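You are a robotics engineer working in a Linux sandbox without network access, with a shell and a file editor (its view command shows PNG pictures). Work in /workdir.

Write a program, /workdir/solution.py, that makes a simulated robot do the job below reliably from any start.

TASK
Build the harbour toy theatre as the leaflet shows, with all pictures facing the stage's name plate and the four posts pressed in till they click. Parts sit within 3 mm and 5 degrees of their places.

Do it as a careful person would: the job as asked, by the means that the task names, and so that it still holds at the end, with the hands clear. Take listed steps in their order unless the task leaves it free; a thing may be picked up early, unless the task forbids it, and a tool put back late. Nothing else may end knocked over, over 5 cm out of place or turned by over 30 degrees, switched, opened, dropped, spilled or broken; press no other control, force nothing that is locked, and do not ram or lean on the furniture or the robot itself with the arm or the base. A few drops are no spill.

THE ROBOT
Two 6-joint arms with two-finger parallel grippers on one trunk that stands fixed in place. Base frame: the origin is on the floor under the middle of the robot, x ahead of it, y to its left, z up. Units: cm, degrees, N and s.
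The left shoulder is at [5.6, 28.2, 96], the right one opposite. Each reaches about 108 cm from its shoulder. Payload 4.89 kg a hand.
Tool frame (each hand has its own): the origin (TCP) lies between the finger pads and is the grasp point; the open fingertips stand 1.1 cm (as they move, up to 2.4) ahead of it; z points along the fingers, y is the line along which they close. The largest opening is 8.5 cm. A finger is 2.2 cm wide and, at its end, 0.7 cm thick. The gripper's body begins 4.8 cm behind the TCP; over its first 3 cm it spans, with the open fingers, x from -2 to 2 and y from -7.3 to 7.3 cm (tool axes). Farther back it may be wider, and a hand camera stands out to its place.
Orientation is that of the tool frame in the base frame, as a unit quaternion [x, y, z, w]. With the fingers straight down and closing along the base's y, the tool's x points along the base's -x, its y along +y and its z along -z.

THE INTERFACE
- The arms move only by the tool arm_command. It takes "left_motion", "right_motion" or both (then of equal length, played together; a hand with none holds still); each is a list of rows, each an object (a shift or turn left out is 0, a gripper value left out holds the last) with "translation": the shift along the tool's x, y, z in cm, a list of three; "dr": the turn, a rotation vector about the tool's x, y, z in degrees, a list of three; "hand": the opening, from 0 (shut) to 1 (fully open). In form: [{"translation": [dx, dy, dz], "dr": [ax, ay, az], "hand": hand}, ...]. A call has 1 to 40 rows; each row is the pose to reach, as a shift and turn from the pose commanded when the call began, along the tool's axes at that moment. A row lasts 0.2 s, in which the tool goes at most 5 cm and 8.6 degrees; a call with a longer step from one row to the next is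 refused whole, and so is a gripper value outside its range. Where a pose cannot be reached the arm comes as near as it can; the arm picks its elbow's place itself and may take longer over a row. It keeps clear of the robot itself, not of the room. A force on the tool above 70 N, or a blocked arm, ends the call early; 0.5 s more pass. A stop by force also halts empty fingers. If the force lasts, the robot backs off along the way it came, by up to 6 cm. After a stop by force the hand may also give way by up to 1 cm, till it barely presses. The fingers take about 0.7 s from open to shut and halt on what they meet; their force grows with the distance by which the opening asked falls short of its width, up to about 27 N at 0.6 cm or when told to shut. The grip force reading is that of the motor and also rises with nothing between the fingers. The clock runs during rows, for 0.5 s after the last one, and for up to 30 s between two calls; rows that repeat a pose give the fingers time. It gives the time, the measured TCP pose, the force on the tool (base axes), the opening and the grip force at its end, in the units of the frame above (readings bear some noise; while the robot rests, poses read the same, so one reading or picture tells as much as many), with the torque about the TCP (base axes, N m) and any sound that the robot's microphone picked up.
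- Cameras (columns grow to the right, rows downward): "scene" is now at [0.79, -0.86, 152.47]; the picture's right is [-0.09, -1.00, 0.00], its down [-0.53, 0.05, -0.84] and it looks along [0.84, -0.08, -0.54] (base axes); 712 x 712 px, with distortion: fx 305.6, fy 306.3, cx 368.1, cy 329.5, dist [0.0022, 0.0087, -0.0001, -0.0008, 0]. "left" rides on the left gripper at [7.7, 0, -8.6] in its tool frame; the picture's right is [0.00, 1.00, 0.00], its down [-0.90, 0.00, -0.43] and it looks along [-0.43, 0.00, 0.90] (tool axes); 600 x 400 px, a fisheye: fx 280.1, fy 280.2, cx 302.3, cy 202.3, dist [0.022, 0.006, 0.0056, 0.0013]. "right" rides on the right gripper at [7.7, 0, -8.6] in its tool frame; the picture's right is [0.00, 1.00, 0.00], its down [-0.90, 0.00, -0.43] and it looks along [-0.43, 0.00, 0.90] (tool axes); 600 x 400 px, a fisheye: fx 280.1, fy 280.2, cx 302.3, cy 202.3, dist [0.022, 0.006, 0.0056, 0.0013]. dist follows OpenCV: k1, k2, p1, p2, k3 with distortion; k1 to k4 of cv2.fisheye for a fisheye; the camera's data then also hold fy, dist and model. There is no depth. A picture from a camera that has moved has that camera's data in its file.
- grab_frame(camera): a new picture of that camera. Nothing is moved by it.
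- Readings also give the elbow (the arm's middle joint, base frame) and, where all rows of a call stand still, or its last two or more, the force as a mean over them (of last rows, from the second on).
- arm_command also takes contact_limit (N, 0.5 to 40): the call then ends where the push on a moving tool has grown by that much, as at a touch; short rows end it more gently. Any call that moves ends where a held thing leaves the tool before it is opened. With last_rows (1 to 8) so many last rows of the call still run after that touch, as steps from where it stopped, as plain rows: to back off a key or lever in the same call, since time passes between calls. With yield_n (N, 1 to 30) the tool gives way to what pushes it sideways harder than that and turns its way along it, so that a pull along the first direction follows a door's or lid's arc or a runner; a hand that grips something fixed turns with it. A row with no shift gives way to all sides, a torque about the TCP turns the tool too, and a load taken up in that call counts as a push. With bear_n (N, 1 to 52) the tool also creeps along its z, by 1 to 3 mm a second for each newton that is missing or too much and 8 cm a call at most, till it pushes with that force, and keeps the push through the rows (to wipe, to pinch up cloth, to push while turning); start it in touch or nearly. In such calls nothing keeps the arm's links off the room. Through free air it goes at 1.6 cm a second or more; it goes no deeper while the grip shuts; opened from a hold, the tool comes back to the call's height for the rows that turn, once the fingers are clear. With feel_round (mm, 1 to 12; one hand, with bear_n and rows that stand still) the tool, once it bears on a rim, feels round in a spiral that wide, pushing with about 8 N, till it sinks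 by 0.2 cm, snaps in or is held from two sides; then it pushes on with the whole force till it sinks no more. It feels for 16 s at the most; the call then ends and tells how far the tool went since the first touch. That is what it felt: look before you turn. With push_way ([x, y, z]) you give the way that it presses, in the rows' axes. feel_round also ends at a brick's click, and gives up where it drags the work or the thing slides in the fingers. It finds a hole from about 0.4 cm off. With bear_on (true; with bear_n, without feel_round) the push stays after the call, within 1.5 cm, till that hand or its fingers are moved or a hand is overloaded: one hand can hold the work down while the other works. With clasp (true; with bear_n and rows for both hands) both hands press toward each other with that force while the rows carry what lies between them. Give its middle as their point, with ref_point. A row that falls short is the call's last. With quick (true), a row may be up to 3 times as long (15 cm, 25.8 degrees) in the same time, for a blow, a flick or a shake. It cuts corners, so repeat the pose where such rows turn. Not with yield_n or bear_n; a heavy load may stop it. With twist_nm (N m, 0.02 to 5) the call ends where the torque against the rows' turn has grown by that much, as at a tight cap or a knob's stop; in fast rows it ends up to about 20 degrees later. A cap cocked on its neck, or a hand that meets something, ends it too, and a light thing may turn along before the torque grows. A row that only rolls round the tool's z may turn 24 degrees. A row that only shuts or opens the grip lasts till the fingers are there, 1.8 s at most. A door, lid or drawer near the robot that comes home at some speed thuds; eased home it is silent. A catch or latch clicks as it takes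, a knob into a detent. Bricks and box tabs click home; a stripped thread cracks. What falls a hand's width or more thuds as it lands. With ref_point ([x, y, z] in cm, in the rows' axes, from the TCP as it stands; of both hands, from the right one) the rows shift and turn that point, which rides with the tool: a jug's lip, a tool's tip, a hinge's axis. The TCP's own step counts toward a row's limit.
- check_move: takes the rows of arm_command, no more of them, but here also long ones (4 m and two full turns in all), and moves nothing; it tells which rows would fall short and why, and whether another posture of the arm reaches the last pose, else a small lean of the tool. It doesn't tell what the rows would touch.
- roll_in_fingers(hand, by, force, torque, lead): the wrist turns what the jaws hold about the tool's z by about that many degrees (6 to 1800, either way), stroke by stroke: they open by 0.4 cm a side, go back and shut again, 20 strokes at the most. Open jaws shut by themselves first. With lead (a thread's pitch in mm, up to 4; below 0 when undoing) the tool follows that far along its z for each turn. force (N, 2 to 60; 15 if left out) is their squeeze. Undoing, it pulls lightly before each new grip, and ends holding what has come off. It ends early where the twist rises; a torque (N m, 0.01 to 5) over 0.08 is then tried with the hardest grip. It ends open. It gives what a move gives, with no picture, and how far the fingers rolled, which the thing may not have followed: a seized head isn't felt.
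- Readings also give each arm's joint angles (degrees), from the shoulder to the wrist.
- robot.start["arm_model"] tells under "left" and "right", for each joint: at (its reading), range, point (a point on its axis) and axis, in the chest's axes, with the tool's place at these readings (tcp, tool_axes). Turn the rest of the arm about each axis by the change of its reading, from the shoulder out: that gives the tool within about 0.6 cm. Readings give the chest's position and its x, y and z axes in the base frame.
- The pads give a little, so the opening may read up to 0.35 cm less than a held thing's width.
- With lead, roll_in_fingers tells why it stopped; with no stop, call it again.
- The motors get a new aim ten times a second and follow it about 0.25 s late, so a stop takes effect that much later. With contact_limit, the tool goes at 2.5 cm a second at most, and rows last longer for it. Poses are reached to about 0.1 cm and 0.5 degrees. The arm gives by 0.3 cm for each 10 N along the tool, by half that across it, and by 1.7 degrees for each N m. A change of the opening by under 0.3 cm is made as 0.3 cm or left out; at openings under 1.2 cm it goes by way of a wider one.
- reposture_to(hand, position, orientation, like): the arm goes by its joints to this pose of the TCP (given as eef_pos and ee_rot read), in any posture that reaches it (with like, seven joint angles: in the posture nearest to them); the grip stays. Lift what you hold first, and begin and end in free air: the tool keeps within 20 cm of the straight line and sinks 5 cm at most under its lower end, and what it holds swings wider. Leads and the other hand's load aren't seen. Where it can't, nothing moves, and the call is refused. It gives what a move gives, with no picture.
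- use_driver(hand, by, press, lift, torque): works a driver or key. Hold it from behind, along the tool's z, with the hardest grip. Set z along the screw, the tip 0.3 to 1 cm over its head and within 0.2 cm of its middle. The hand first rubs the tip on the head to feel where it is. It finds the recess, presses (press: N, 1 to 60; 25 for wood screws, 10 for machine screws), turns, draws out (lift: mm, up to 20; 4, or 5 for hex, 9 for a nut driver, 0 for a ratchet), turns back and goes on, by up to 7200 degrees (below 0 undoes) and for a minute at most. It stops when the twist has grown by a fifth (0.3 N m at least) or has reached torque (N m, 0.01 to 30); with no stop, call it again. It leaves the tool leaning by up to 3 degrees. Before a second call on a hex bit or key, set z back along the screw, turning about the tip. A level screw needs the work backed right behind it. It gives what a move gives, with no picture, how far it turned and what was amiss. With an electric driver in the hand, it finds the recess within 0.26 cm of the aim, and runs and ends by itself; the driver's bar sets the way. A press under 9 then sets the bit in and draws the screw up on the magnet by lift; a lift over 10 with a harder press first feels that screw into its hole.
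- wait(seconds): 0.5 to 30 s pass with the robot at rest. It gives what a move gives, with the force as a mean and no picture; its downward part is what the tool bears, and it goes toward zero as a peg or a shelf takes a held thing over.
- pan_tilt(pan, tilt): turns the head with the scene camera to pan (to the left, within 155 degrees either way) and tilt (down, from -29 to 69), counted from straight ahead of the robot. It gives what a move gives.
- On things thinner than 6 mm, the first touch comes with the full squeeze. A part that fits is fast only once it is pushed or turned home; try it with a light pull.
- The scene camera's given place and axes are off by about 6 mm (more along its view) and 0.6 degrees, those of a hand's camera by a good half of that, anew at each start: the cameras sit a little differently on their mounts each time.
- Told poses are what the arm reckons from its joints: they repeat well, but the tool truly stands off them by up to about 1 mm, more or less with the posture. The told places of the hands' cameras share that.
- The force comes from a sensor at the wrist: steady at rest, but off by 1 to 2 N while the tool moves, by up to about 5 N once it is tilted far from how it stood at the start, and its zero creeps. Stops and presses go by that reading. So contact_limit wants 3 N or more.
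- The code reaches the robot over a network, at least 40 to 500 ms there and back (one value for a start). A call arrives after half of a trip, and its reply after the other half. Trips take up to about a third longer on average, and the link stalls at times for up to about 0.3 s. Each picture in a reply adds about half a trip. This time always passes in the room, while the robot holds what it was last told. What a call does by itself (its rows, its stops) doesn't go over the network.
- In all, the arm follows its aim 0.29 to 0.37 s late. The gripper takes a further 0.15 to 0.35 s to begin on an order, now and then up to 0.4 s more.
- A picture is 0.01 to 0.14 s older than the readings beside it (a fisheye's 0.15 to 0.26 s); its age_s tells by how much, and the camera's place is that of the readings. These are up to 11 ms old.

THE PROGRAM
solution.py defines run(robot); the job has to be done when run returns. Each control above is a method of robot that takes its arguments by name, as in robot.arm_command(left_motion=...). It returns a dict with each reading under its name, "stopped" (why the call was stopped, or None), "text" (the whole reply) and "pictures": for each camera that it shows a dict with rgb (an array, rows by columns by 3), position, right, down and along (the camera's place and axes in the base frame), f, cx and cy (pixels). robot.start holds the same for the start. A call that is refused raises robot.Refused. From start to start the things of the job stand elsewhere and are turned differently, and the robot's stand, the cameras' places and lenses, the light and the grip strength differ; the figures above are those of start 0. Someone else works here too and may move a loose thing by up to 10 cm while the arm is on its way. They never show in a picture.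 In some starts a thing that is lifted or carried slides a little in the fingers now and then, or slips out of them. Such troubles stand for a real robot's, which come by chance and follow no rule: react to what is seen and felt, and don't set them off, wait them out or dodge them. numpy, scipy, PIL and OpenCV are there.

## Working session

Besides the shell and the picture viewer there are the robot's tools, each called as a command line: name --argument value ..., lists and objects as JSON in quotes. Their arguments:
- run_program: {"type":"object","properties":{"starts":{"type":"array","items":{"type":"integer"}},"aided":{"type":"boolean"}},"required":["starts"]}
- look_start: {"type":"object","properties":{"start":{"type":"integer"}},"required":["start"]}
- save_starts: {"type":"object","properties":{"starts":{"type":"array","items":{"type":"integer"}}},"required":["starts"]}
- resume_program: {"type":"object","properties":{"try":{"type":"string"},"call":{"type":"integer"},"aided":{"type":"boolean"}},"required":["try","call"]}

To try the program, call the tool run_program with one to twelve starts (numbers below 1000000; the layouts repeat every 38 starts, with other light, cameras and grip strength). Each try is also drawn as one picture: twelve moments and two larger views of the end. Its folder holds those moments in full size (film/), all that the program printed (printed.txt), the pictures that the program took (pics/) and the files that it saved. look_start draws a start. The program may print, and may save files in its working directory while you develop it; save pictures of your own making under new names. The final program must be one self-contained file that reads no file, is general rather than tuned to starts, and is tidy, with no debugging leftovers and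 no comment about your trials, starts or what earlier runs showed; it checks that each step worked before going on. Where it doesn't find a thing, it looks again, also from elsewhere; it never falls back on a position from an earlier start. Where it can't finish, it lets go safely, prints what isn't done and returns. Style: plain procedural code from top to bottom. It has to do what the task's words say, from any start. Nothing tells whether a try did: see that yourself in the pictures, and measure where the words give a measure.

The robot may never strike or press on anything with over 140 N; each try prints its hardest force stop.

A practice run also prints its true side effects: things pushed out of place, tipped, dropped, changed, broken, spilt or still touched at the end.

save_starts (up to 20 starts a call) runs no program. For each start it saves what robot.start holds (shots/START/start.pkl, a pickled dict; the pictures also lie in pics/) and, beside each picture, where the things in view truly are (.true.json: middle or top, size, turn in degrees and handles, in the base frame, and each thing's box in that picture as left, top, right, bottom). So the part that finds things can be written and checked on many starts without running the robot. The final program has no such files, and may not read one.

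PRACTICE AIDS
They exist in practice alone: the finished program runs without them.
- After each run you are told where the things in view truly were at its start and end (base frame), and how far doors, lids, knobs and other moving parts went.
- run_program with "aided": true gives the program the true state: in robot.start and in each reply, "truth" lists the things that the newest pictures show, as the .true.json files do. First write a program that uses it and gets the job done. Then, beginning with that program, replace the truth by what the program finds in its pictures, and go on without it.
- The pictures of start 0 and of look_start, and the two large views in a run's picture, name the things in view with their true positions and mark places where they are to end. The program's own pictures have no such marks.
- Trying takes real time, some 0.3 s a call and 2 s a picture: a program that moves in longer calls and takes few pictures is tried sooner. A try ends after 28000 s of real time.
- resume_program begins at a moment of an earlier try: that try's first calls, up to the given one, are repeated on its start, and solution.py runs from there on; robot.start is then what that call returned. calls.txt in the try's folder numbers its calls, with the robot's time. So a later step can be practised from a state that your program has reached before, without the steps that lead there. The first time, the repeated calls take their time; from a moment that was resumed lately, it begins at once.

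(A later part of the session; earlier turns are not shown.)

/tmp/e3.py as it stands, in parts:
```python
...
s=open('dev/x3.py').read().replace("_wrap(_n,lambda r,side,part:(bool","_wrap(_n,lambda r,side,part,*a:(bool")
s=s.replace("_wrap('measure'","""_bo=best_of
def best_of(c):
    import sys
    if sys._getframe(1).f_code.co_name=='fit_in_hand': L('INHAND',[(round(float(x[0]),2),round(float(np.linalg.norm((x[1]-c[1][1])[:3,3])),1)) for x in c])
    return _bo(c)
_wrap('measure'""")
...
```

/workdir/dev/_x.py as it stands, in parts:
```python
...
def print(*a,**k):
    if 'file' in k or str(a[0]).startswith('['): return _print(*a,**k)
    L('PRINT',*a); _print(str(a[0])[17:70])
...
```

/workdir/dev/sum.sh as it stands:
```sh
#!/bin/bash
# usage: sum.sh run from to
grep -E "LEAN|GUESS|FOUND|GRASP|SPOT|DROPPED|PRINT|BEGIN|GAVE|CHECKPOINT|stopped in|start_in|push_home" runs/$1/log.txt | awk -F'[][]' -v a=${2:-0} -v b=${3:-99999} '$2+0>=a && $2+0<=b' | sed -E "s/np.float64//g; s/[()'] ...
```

run_program --starts '[115,116,117,118,119,120,121,122,123,124]'

```text
start 115: the program ran to its end; ended at 1448 s after 518 calls; force stops 0; side effects: none; picture: runs/046_start115/film.png
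truly, at the start (base frame, cm): toy theatre stage middle [83.6, 2.4, 75.0], turned -175.0 degrees; low wave flat middle [80.2, 27.2, 76.8], turned -84.0 degrees; sailing boat flat middle [87.2, 27.9, 80.5], turned -84.0 degrees; high wave flat middle [76.7, 26.8, 78.0], turned -84.0 degrees; harbour houses flat middle [83.7, 27.5, 79.9], turned -84.0 degrees; lighthouse hill flat middle [90.6, 28.3, 81.7], turned -84.0 degrees; night sky flat middle [94.1, 28.7, 82.4], turned -84.0 degrees; blue side rail middle [81.7, -24.6, 74.8], turned -88.0 degrees; blue side rail middle [86.9, -28.3, 74.8], turned -86.0 degrees; plain back beam middle [91.8, -26.0, 74.8], turned -87.0 degrees; sunburst front beam middle [96.8, -25.7, 76.6], turned -87.0 degrees; red theatre post middle [75.9, -17.9, 83.7], turned -87.0 degrees; red theatre post middle [76.3, -23.9, 83.7], turned -87.0 degrees; red theatre post middle [76.6, -29.9, 83.7], turned -87.0 degrees; red theatre post middle [77.0, -35.9, 83.7], turned -87.0 degrees; scenery holder middle [85.4, 27.7, 74.9], turned -84.0 degrees
truly, at the end (base frame, cm): toy theatre stage middle [64.2, -2.6, 75.0], turned -176.0 degrees; low wave flat middle [63.9, 2.6, 77.0], turned -176.0 degrees; sailing boat flat middle [64.1, 0.6, 80.7], turned -176.0 degrees; high wave flat middle [64.2, -1.5, 78.2], turned -176.0 degrees; harbour houses flat middle [64.4, -3.6, 80.1], turned -176.0 degrees; lighthouse hill flat middle [64.4, -5.7, 81.9], turned -176.0 degrees; night sky flat middle [64.6, -7.8, 82.6], turned -176.0 degrees; blue side rail middle [74.8, -1.9, 91.5], turned 94.0 degrees; blue side rail middle [53.7, -3.3, 91.5], turned 94.0 degrees; plain back beam middle [64.7, -8.3, 92.4], turned 4.0 degrees; sunburst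 front beam middle [63.9, 3.3, 94.2], turned -176.0 degrees; red theatre post middle [53.4, 2.5, 84.1], turned 4.0 degrees; red theatre post middle [54.2, -9.1, 84.1], turned 4.0 degrees; red theatre post middle [74.3, 3.9, 84.1], turned 4.0 degrees; red theatre post middle [75.1, -7.6, 84.1], turned 4.0 degrees
The theatre is built.

start 116: the program ran to its end; ended at 1457 s after 536 calls; force stops 0; side effects: none; picture: runs/046_start116/film.png
truly, at the start (base frame, cm): toy theatre stage middle [88.9, -11.0, 75.0], turned 32.0 degrees; low wave flat middle [85.4, 15.4, 76.8], turned -87.0 degrees; sailing boat flat middle [92.4, 15.8, 80.5], turned -87.0 degrees; high wave flat middle [81.9, 15.2, 78.0], turned -87.0 degrees; harbour houses flat middle [88.9, 15.6, 79.9], turned -87.0 degrees; lighthouse hill flat middle [95.9, 16.0, 81.7], turned -87.0 degrees; night sky flat middle [99.4, 16.2, 82.4], turned -87.0 degrees; blue side rail middle [87.0, -40.2, 74.8], turned -89.0 degrees; blue side rail middle [92.2, -44.0, 74.8], turned -87.0 degrees; plain back beam middle [97.1, -41.8, 74.8], turned -88.0 degrees; sunburst front beam middle [102.1, -41.7, 76.6], turned -88.0 degrees; red theatre post middle [81.4, -33.4, 83.7], turned -88.0 degrees; red theatre post middle [81.6, -39.4, 83.7], turned -88.0 degrees; red theatre post middle [81.8, -45.4, 83.7], turned -88.0 degrees; red theatre post middle [82.0, -51.4, 83.7], turned -88.0 degrees; theatre frame tray middle [91.7, -42.0, 74.8], turned -88.0 degrees
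truly, at the end (base frame, cm): toy theatre stage middle [62.7, -4.0, 75.0], turned 30.0 degrees; low wave flat middle [65.4, -8.5, 77.0], turned 30.0 degrees; sailing boat flat middle [64.3, -6.8, 80.7], turned 30.0 degrees; high wave flat middle [63.3, -4.9, 78.2], turned 30.0 degrees; harbour houses flat middle [62.2, -3.1, 80.1], turned 30.0 degrees; lighthouse hill flat middle [61.1, -1.3, 81.9], turned 30.0 degrees; night sky flat middle [60.1, 0.5, 82.6], turned 30.0 degrees; blue side rail middle [53.7, -9.2, 91.5], turned -60.0 degrees; blue side rail middle [71.8, 1.3, 91.5], turned -60.0 degrees; plain back beam middle [59.8, 1.1, 92.4], turned 30.0 degrees; sunburst front beam middle [65.7, -9.0, 94.2], turned 30.0 degrees; red theatre post middle [50.7, -4.2, 84.1], turned 30.0 degrees; red theatre post middle [68.9, 6.3, 84.1], turned 30.0 degrees; red theatre post middle [56.6, -14.3, 84.1], turned 30.0 degrees; red theatre post middle [74.7, -3.8, 84.1], turned 32.0 degrees
The theatre is built.

start 117: the program ran to its end; ended at 1554 s after 556 calls; force stops 0; side effects: none; picture: runs/046_start117/film.png
truly, at the start (base frame, cm): toy theatre stage middle [77.8, -0.9, 75.0], turned 0.0 degrees; low wave flat middle [81.0, 33.6, 76.8], turned -115.0 degrees; sailing boat flat middle [87.4, 30.7, 80.5], turned -115.0 degrees; high wave flat middle [77.8, 35.1, 78.0], turned -115.0 degrees; harbour houses flat middle [84.2, 32.2, 79.9], turned -115.0 degrees; lighthouse hill flat middle [90.5, 29.2, 81.7], turned -115.0 degrees; night sky flat middle [93.7, 27.7, 82.4], turned -115.0 degrees; blue side rail middle [81.9, -26.5, 74.8], turned -91.0 degrees; blue side rail middle [86.9, -30.5, 74.8], turned -89.0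 degrees; plain back beam middle [91.9, -28.5, 74.8], turned -90.0 degrees; sunburst front beam middle [96.9, -28.5, 76.6], turned -90.0 degrees; red theatre post middle [76.5, -19.5, 83.7], turned -90.0 degrees; red theatre post middle [76.5, -25.5, 83.7], turned -90.0 degrees; red theatre post middle [76.5, -31.5, 83.7], turned -90.0 degrees; red theatre post middle [76.5, -37.5, 83.7], turned -90.0 degrees; scenery holder middle [85.8, 31.4, 74.9], turned -115.0 degrees
truly, at the end (base frame, cm): toy theatre stage middle [64.9, -3.2, 75.0], turned 0.0 degrees; low wave flat middle [64.8, -8.4, 77.0], turned 0.0 degrees; sailing boat flat middle [64.9, -6.3, 80.7], turned 0.0 degrees; high wave flat middle [64.9, -4.2, 78.2], turned 0.0 degrees; harbour houses flat middle [64.8, -2.1, 80.1], turned 0.0 degrees; lighthouse hill flat middle [64.9, 0.0, 81.9], turned 0.0 degrees; night sky flat middle [64.8, 2.1, 82.6], turned 0.0 degrees; blue side rail middle [54.4, -3.1, 91.5], turned 90.0 degrees; blue side rail middle [75.3, -3.1, 91.5], turned 90.0 degrees; plain back beam middle [64.8, 2.7, 92.4], turned 0.0 degrees; sunburst front beam middle [64.9, -8.9, 94.2], turned 0.0 degrees; red theatre post middle [54.4, 2.6, 84.1], turned 0.0 degrees; red theatre post middle [54.4, -9.0, 84.1], turned 0.0 degrees; red theatre post middle [75.4, 2.6, 84.1], turned 0.0 degrees; red theatre post middle [75.4, -9.0, 84.1], turned 0.0 degrees
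Trouble with the rail 2: it isn't where it was seen.
The theatre is built.

start 118: the program ran to its end; ended at 1499 s after 534 calls; force stops 0; side effects: none; picture: runs/046_start118/film.png
truly, at the start (base frame, cm): toy theatre stage middle [82.5, -3.3, 75.0], turned -174.0 degrees; low wave flat middle [80.2, 26.3, 76.8], turned -72.0 degrees; sailing boat flat middle [86.8, 28.4, 80.5], turned -72.0 degrees; high wave flat middle [76.8, 25.2, 78.0], turned -72.0 degrees; harbour houses flat middle [83.5, 27.3, 79.9], turned -72.0 degrees; lighthouse hill flat middle [90.2, 29.4, 81.7], turned -72.0 degrees; night sky flat middle [93.5, 30.5, 82.4], turned -72.0 degrees; blue side rail middle [81.9, -31.5, 74.8], turned -91.0 degrees; blue side rail middle [86.9, -35.5, 74.8], turned -89.0 degrees; plain back beam middle [91.9, -33.5, 74.8], turned -90.0 degrees; sunburst front beam middle [96.9, -33.5, 76.6], turned -90.0 degrees; red theatre post middle [76.5, -24.5, 83.7], turned -90.0 degrees; red theatre post middle [76.5, -30.5, 83.7], turned -90.0 degrees; red theatre post middle [76.5, -36.5, 83.7], turned -90.0 degrees; red theatre post middle [76.5, -42.5, 83.7], turned -90.0 degrees; theatre frame tray middle [86.5, -33.5, 74.8], turned -90.0 degrees
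truly, at the end (base frame, cm): toy theatre stage middle [64.2, -2.9, 75.0], turned -174.0 degrees; low wave flat middle [63.6, 2.3, 77.0], turned -174.0 degrees; sailing boat flat middle [63.8, 0.2, 80.7], turned -174.0 degrees; high wave flat middle [64.1, -1.9, 78.2], turned -174.0 degrees; harbour houses flat middle [64.4, -4.0, 80.1], turned -174.0 degrees; lighthouse hill flat middle [64.5, -6.1, 81.9], turned -174.0 degrees; night sky flat middle [64.7, -8.1, 82.6], turned -174.0 degrees; blue side rail middle [74.7, -1.9, 91.5], turned 96.0 degrees; blue side rail middle [53.8, -4.0, 91.5], turned 96.0 degrees; plain back beam middle [64.7, -8.7, 92.4], turned 6.0 degrees; sunburst front beam middle [63.6, 2.9, 94.2], turned -174.0 degrees; red theatre post middle [53.2, 1.8, 84.1], turned 6.0 degrees; red theatre post middle [54.3, -9.8, 84.1], turned 6.0 degrees; red theatre post middle [74.1, 3.9, 84.1], turned 5.0 degrees; red theatre post middle [75.2, -7.6, 84.1], turned 5.0 degrees
Trouble with the plain beam: it isn't where it was seen.
The theatre is built.

start 119: the program ran to its end; ended at 1435 s after 527 calls; force stops 0; side effects: none; picture: runs/046_start119/film.png
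truly, at the start (base frame, cm): toy theatre stage middle [85.1, 4.8, 75.0], turned 18.0 degrees; low wave flat middle [81.0, 30.8, 76.8], turned -95.0 degrees; sailing boat flat middle [87.9, 30.1, 80.5], turned -95.0 degrees; high wave flat middle [77.5, 31.1, 78.0], turned -95.0 degrees; harbour houses flat middle [84.4, 30.4, 79.9], turned -95.0 degrees; lighthouse hill flat middle [91.4, 29.8, 81.7], turned -95.0 degrees; night sky flat middle [94.9, 29.4, 82.4], turned -95.0 degrees; blue side rail middle [80.8, -29.1, 74.8], turned 94.0 degrees; blue side rail middle [86.9, -25.5, 74.8], turned -89.0 degrees; plain back beam middle [91.9, -23.5, 74.8], turned -90.0 degrees; sunburst front beam middle [96.9, -23.5, 76.6], turned -90.0 degrees; red theatre post middle [76.5, -14.5, 83.7], turned -90.0 degrees; red theatre post middle [76.5, -20.5, 83.7], turned -90.0 degrees; red theatre post middle [76.5, -26.5, 83.7], turned -90.0 degrees; red theatre post middle [76.5, -32.5, 83.7], turned -90.0 degrees; scenery holder middle [86.2, 30.3, 74.9], turned -95.0 degrees
truly, at the end (base frame, cm): toy theatre stage middle [63.5, -0.7, 75.0], turned 17.0 degrees; low wave flat middle [65.1, -5.8, 77.0], turned 17.0 degrees; sailing boat flat middle [64.5, -3.7, 80.7], turned 17.0 degrees; high wave flat middle [63.9, -1.7, 78.2], turned 17.0 degrees; harbour houses flat middle [63.2, 0.3, 80.1], turned 17.0 degrees; lighthouse hill flat middle [62.7, 2.3, 81.9], turned 17.0 degrees; night sky flat middle [62.0, 4.3, 82.6], turned 17.0 degrees; blue side rail middle [53.5, -3.8, 91.5], turned -73.0 degrees; blue side rail middle [73.5, 2.3, 91.5], turned 107.0 degrees; plain back beam middle [61.9, 4.8, 92.4], turned 17.0 degrees; sunburst front beam middle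 [65.2, -6.4, 94.2], turned 17.0 degrees; red theatre post middle [51.8, 1.8, 84.1], turned 17.0 degrees; red theatre post middle [71.9, 7.9, 84.1], turned 1.0 degrees; red theatre post middle [55.2, -9.3, 84.1], turned 17.0 degrees; red theatre post middle [75.3, -3.2, 84.1], turned 17.0 degrees
The theatre is built.

start 120: the program ran to its end; ended at 1498 s after 545 calls; force stops 0; side effects: none; picture: runs/046_start120/film.png
truly, at the start (base frame, cm): toy theatre stage middle [88.0, -4.8, 75.0], turned -18.0 degrees; low wave flat middle [80.3, 19.5, 76.8], turned -90.0 degrees; sailing boat flat middle [87.3, 19.5, 80.5], turned -90.0 degrees; high wave flat middle [76.8, 19.5, 78.0], turned -90.0 degrees; harbour houses flat middle [83.8, 19.5, 79.9], turned -90.0 degrees; lighthouse hill flat middle [90.8, 19.5, 81.7], turned -90.0 degrees; night sky flat middle [94.3, 19.5, 82.4], turned -90.0 degrees; blue side rail middle [81.5, -30.6, 74.8], turned -92.0 degrees; blue side rail middle [86.8, -37.8, 74.8], turned -85.0 degrees; plain back beam middle [91.7, -35.4, 74.8], turned -86.0 degrees; sunburst front beam middle [96.7, -35.0, 76.6], turned -86.0 degrees; red theatre post middle [75.6, -27.6, 83.7], turned -86.0 degrees; red theatre post middle [76.1, -33.6, 83.7], turned -86.0 degrees; red theatre post middle [76.5, -39.5, 83.7], turned -86.0 degrees; red theatre post middle [77.0, -45.5, 83.7], turned -86.0 degrees; scenery holder middle [85.5, 19.5, 74.9], turned -90.0 degrees
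truly, at the end (base frame, cm): toy theatre stage middle [64.7, -3.0, 75.0], turned -20.0 degrees; low wave flat middle [62.9, -8.0, 77.0], turned -20.0 degrees; sailing boat flat middle [63.7, -6.0, 80.7], turned -20.0 degrees; high wave flat middle [64.4, -4.0, 78.2], turned -20.0 degrees; harbour houses flat middle [65.1, -2.0, 80.1], turned -20.0 degrees; lighthouse hill flat middle [65.8, -0.1, 81.9], turned -20.0 degrees; night sky flat middle [66.4, 1.9, 82.6], turned -20.0 degrees; blue side rail middle [54.8, 0.5, 91.5], turned 70.0 degrees; blue side rail middle [74.6, -6.7, 91.5], turned 70.0 degrees; plain back beam middle [66.7, 2.3, 92.4], turned -20.0 degrees; sunburst front beam middle [62.8, -8.6, 94.2], turned -20.0 degrees; red theatre post middle [56.8, 6.0, 84.1], turned -19.0 degrees; red theatre post middle [52.8, -4.9, 84.1], turned -20.0 degrees; red theatre post middle [76.5, -1.2, 84.1], turned 159.0 degrees; red theatre post middle [72.6, -12.1, 84.1], turned 160.0 degrees
The theatre is built.

start 121: the program ran to its end; ended at 1580 s after 559 calls; force stops 0; side effects: none; picture: runs/046_start121/film.png
truly, at the start (base frame, cm): toy theatre stage middle [82.6, -5.9, 75.0], turned 15.0 degrees; low wave flat middle [84.8, 19.8, 76.8], turned -81.0 degrees; sailing boat flat middle [91.8, 20.9, 80.5], turned -81.0 degrees; high wave flat middle [81.4, 19.3, 78.0], turned -81.0 degrees; harbour houses flat middle [88.3, 20.3, 79.9], turned -81.0 degrees; lighthouse hill flat middle [95.2, 21.4, 81.7], turned -81.0 degrees; night sky flat middle [98.7, 22.0, 82.4], turned -81.0 degrees; blue side rail middle [86.9, -36.5, 74.8], turned -91.0 degrees; blue side rail middle [91.9, -40.5, 74.8], turned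 -89.0 degrees; plain back beam middle [96.9, -38.5, 74.8], turned -90.0 degrees; sunburst front beam middle [101.9, -38.5, 76.6], turned -90.0 degrees; red theatre post middle [81.5, -29.5, 83.7], turned -90.0 degrees; red theatre post middle [81.5, -35.5, 83.7], turned -90.0 degrees; red theatre post middle [81.5, -41.5, 83.7], turned -90.0 degrees; red theatre post middle [81.5, -47.5, 83.7], turned -90.0 degrees; scenery holder middle [90.0, 20.6, 74.9], turned -81.0 degrees
truly, at the end (base frame, cm): toy theatre stage middle [65.1, -3.3, 75.0], turned 15.0 degrees; low wave flat middle [66.5, -8.4, 77.0], turned 15.0 degrees; sailing boat flat middle [66.0, -6.3, 80.7], turned 15.0 degrees; high wave flat middle [65.4, -4.3, 78.2], turned 15.0 degrees; harbour houses flat middle [64.8, -2.3, 80.1], turned 15.0 degrees; lighthouse hill flat middle [64.3, -0.3, 81.9], turned 15.0 degrees; night sky flat middle [63.7, 1.8, 82.6], turned 15.0 degrees; blue side rail middle [54.9, -6.0, 91.5], turned 105.0 degrees; blue side rail middle [75.2, -0.5, 91.5], turned 105.0 degrees; plain back beam middle [63.6, 2.3, 92.4], turned 15.0 degrees; sunburst front beam middle [66.7, -9.0, 94.2], turned 15.0 degrees; red theatre post middle [53.4, -0.5, 84.1], turned 15.0 degrees; red theatre post middle [73.7, 5.1, 84.1], turned 15.0 degrees; red theatre post middle [56.5, -11.7, 84.1], turned 15.0 degrees; red theatre post middle [76.8, -6.1, 84.1], turned 29.0 degrees
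Trouble with the plain beam: the right arm fell short of [ 97. -38.  79.]: stopped in row 5 (right hand): the held thing left the tool; the commanded pose is now the measured one.
The theatre is built.

start 122: the program ran to its end; ended at 1687 s after 545 calls; force stops 0; side effects: none; picture: runs/046_start122/film.png
truly, at the start (base frame, cm): toy theatre stage middle [77.2, -4.3, 75.0], turned -173.0 degrees; low wave flat middle [80.8, 30.3, 76.8], turned -103.0 degrees; sailing boat flat middle [87.6, 28.7, 80.5], turned -103.0 degrees; high wave flat middle [77.4, 31.1, 78.0], turned -103.0 degrees; harbour houses flat middle [84.2, 29.5, 79.9], turned -103.0 degrees; lighthouse hill flat middle [91.0, 27.9, 81.7], turned -103.0 degrees; night sky flat middle [94.4, 27.1, 82.4], turned -103.0 degrees; blue side rail middle [81.9, -31.5, 74.8], turned -91.0 degrees; blue side rail middle [86.9, -35.5, 74.8], turned -89.0 degrees; plain back beam middle [93.3, -32.1, 74.8], turned -90.0 degrees; sunburst front beam middle [96.9, -33.5, 76.6], turned -90.0 degrees; red theatre post middle [76.5, -24.5, 83.7], turned -90.0 degrees; red theatre post middle [76.5, -30.5, 83.7], turned -90.0 degrees; red theatre post middle [76.5, -36.5, 83.7], turned -90.0 degrees; red theatre post middle [76.5, -42.5, 83.7], turned -90.0 degrees
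truly, at the end (base frame, cm): toy theatre stage middle [64.5, -3.0, 75.0], turned -173.0 degrees; low wave flat middle [63.8, 2.3, 77.0], turned -173.0 degrees; sailing boat flat middle [64.1, 0.2, 80.7], turned -173.0 degrees; high wave flat middle [64.3, -1.9, 78.2], turned -173.0 degrees; harbour houses flat middle [64.6, -4.0, 80.1], turned -173.0 degrees; lighthouse hill flat middle [64.8, -6.1, 81.9], turned -173.0 degrees; night sky flat middle [65.1, -8.2, 82.6], turned -173.0 degrees; blue side rail middle [75.0, -1.8, 91.5], turned 97.0 degrees; blue side rail middle [54.1, -4.2, 91.5], turned 97.0 degrees; plain back beam middle [65.2, -8.7, 92.4], turned 6.0 degrees; sunburst front beam middle [63.9, 2.8, 94.2], turned -173.0 degrees; red theatre post middle [53.4, 1.6, 84.1], turned 8.0 degrees; red theatre post middle [54.7, -9.9, 84.1], turned 7.0 degrees; red theatre post middle [74.3, 4.0, 84.1], turned 6.0 degrees; red theatre post middle [75.6, -7.5, 84.1], turned 7.0 degrees
The theatre is built.

start 123: the program ran to its end; ended at 1454 s after 537 calls; force stops 0; side effects: none; picture: runs/046_start123/film.png
truly, at the start (base frame, cm): toy theatre stage middle [93.2, -2.1, 75.0], turned -89.0 degrees; low wave flat middle [80.6, 26.6, 76.8], turned -83.0 degrees; sailing boat flat middle [87.6, 27.5, 80.5], turned -83.0 degrees; high wave flat middle [77.1, 26.2, 78.0], turned -83.0 degrees; harbour houses flat middle [84.1, 27.1, 79.9], turned -83.0 degrees; lighthouse hill flat middle [91.0, 28.0, 81.7], turned -83.0 degrees; night sky flat middle [94.5, 28.4, 82.4], turned -83.0 degrees; blue side rail middle [81.3, -28.2, 74.8], turned -77.0 degrees; blue side rail middle [86.9, -35.5, 74.8], turned -89.0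 degrees; plain back beam middle [91.9, -33.5, 74.8], turned -90.0 degrees; sunburst front beam middle [96.9, -33.5, 76.6], turned -90.0 degrees; red theatre post middle [76.5, -24.5, 83.7], turned -90.0 degrees; red theatre post middle [76.5, -30.5, 83.7], turned -90.0 degrees; red theatre post middle [76.5, -36.5, 83.7], turned -90.0 degrees; red theatre post middle [76.5, -42.5, 83.7], turned -90.0 degrees
truly, at the end (base frame, cm): toy theatre stage middle [64.6, -2.9, 75.0], turned -90.0 degrees; low wave flat middle [59.4, -2.9, 77.0], turned -90.0 degrees; sailing boat flat middle [61.5, -2.9, 80.7], turned -90.0 degrees; high wave flat middle [63.6, -2.9, 78.2], turned -90.0 degrees; harbour houses flat middle [65.7, -2.9, 80.1], turned -90.0 degrees; lighthouse hill flat middle [67.8, -2.9, 81.9], turned -89.0 degrees; night sky flat middle [69.9, -2.8, 82.6], turned -90.0 degrees; blue side rail middle [64.5, 7.6, 91.5], turned 0.0 degrees; blue side rail middle [64.7, -13.4, 91.5], turned 1.0 degrees; plain back beam middle [70.5, -2.8, 92.4], turned 90.0 degrees; sunburst front beam middle [58.8, -3.0, 94.2], turned -89.0 degrees; red theatre post middle [58.7, 7.6, 84.1], turned -90.0 degrees; red theatre post middle [70.3, 7.7, 84.1], turned -89.0 degrees; red theatre post middle [58.9, -13.4, 84.1], turned 91.0 degrees; red theatre post middle [70.5, -13.3, 84.1], turned 90.0 degrees
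The theatre is built.

start 124: the program ran to its end; ended at 1635 s after 547 calls; force stops 0; side effects: none; picture: runs/046_start124/film.png
truly, at the start (base frame, cm): toy theatre stage middle [84.2, 1.9, 75.0], turned -163.0 degrees; low wave flat middle [85.5, 25.9, 76.8], turned -77.0 degrees; sailing boat flat middle [92.3, 27.5, 80.5], turned -77.0 degrees; high wave flat middle [82.1, 25.1, 78.0], turned -77.0 degrees; harbour houses flat middle [88.9, 26.7, 79.9], turned -77.0 degrees; lighthouse hill flat middle [95.7, 28.3, 81.7], turned -77.0 degrees; night sky flat middle [99.1, 29.1, 82.4], turned -77.0 degrees; blue side rail middle [86.9, -26.5, 74.8], turned -91.0 degrees; blue side rail middle [91.9, -30.5, 74.8], turned -89.0 degrees; plain back beam middle [96.9, -28.5, 74.8], turned -90.0 degrees; sunburst front beam middle [101.9, -28.5, 76.6], turned -90.0 degrees; red theatre post middle [81.5, -19.5, 83.7], turned -90.0 degrees; red theatre post middle [81.5, -25.5, 83.7], turned -90.0 degrees; red theatre post middle [81.5, -31.5, 83.7], turned -90.0 degrees; red theatre post middle [81.5, -37.5, 83.7], turned -90.0 degrees
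truly, at the end (base frame, cm): toy theatre stage middle [64.7, -3.0, 75.0], turned -164.0 degrees; low wave flat middle [63.2, 2.1, 77.0], turned -164.0 degrees; sailing boat flat middle [63.7, 0.1, 80.7], turned -164.0 degrees; high wave flat middle [64.4, -1.9, 78.2], turned -164.0 degrees; harbour houses flat middle [65.0, -4.0, 80.1], turned -164.0 degrees; lighthouse hill flat middle [65.5, -6.0, 81.9], turned -164.0 degrees; night sky flat middle [66.1, -8.0, 82.6], turned -164.0 degrees; blue side rail middle [74.7, -0.1, 91.5], turned 106.0 degrees; blue side rail middle [54.6, -5.9, 91.5], turned 106.0 degrees; plain back beam middle [66.3, -8.5, 92.4], turned 16.0 degrees; sunburst front beam middle [63.1, 2.6, 94.2], turned -164.0 degrees; red theatre post middle [53.0, -0.3, 84.1], turned 16.0 degrees; red theatre post middle [56.2, -11.5, 84.1], turned 16.0 degrees; red theatre post middle [73.1, 5.6, 84.1], turned 17.0 degrees; red theatre post middle [76.4, -5.6, 84.1], turned 16.0 degrees
The theatre is built.
```

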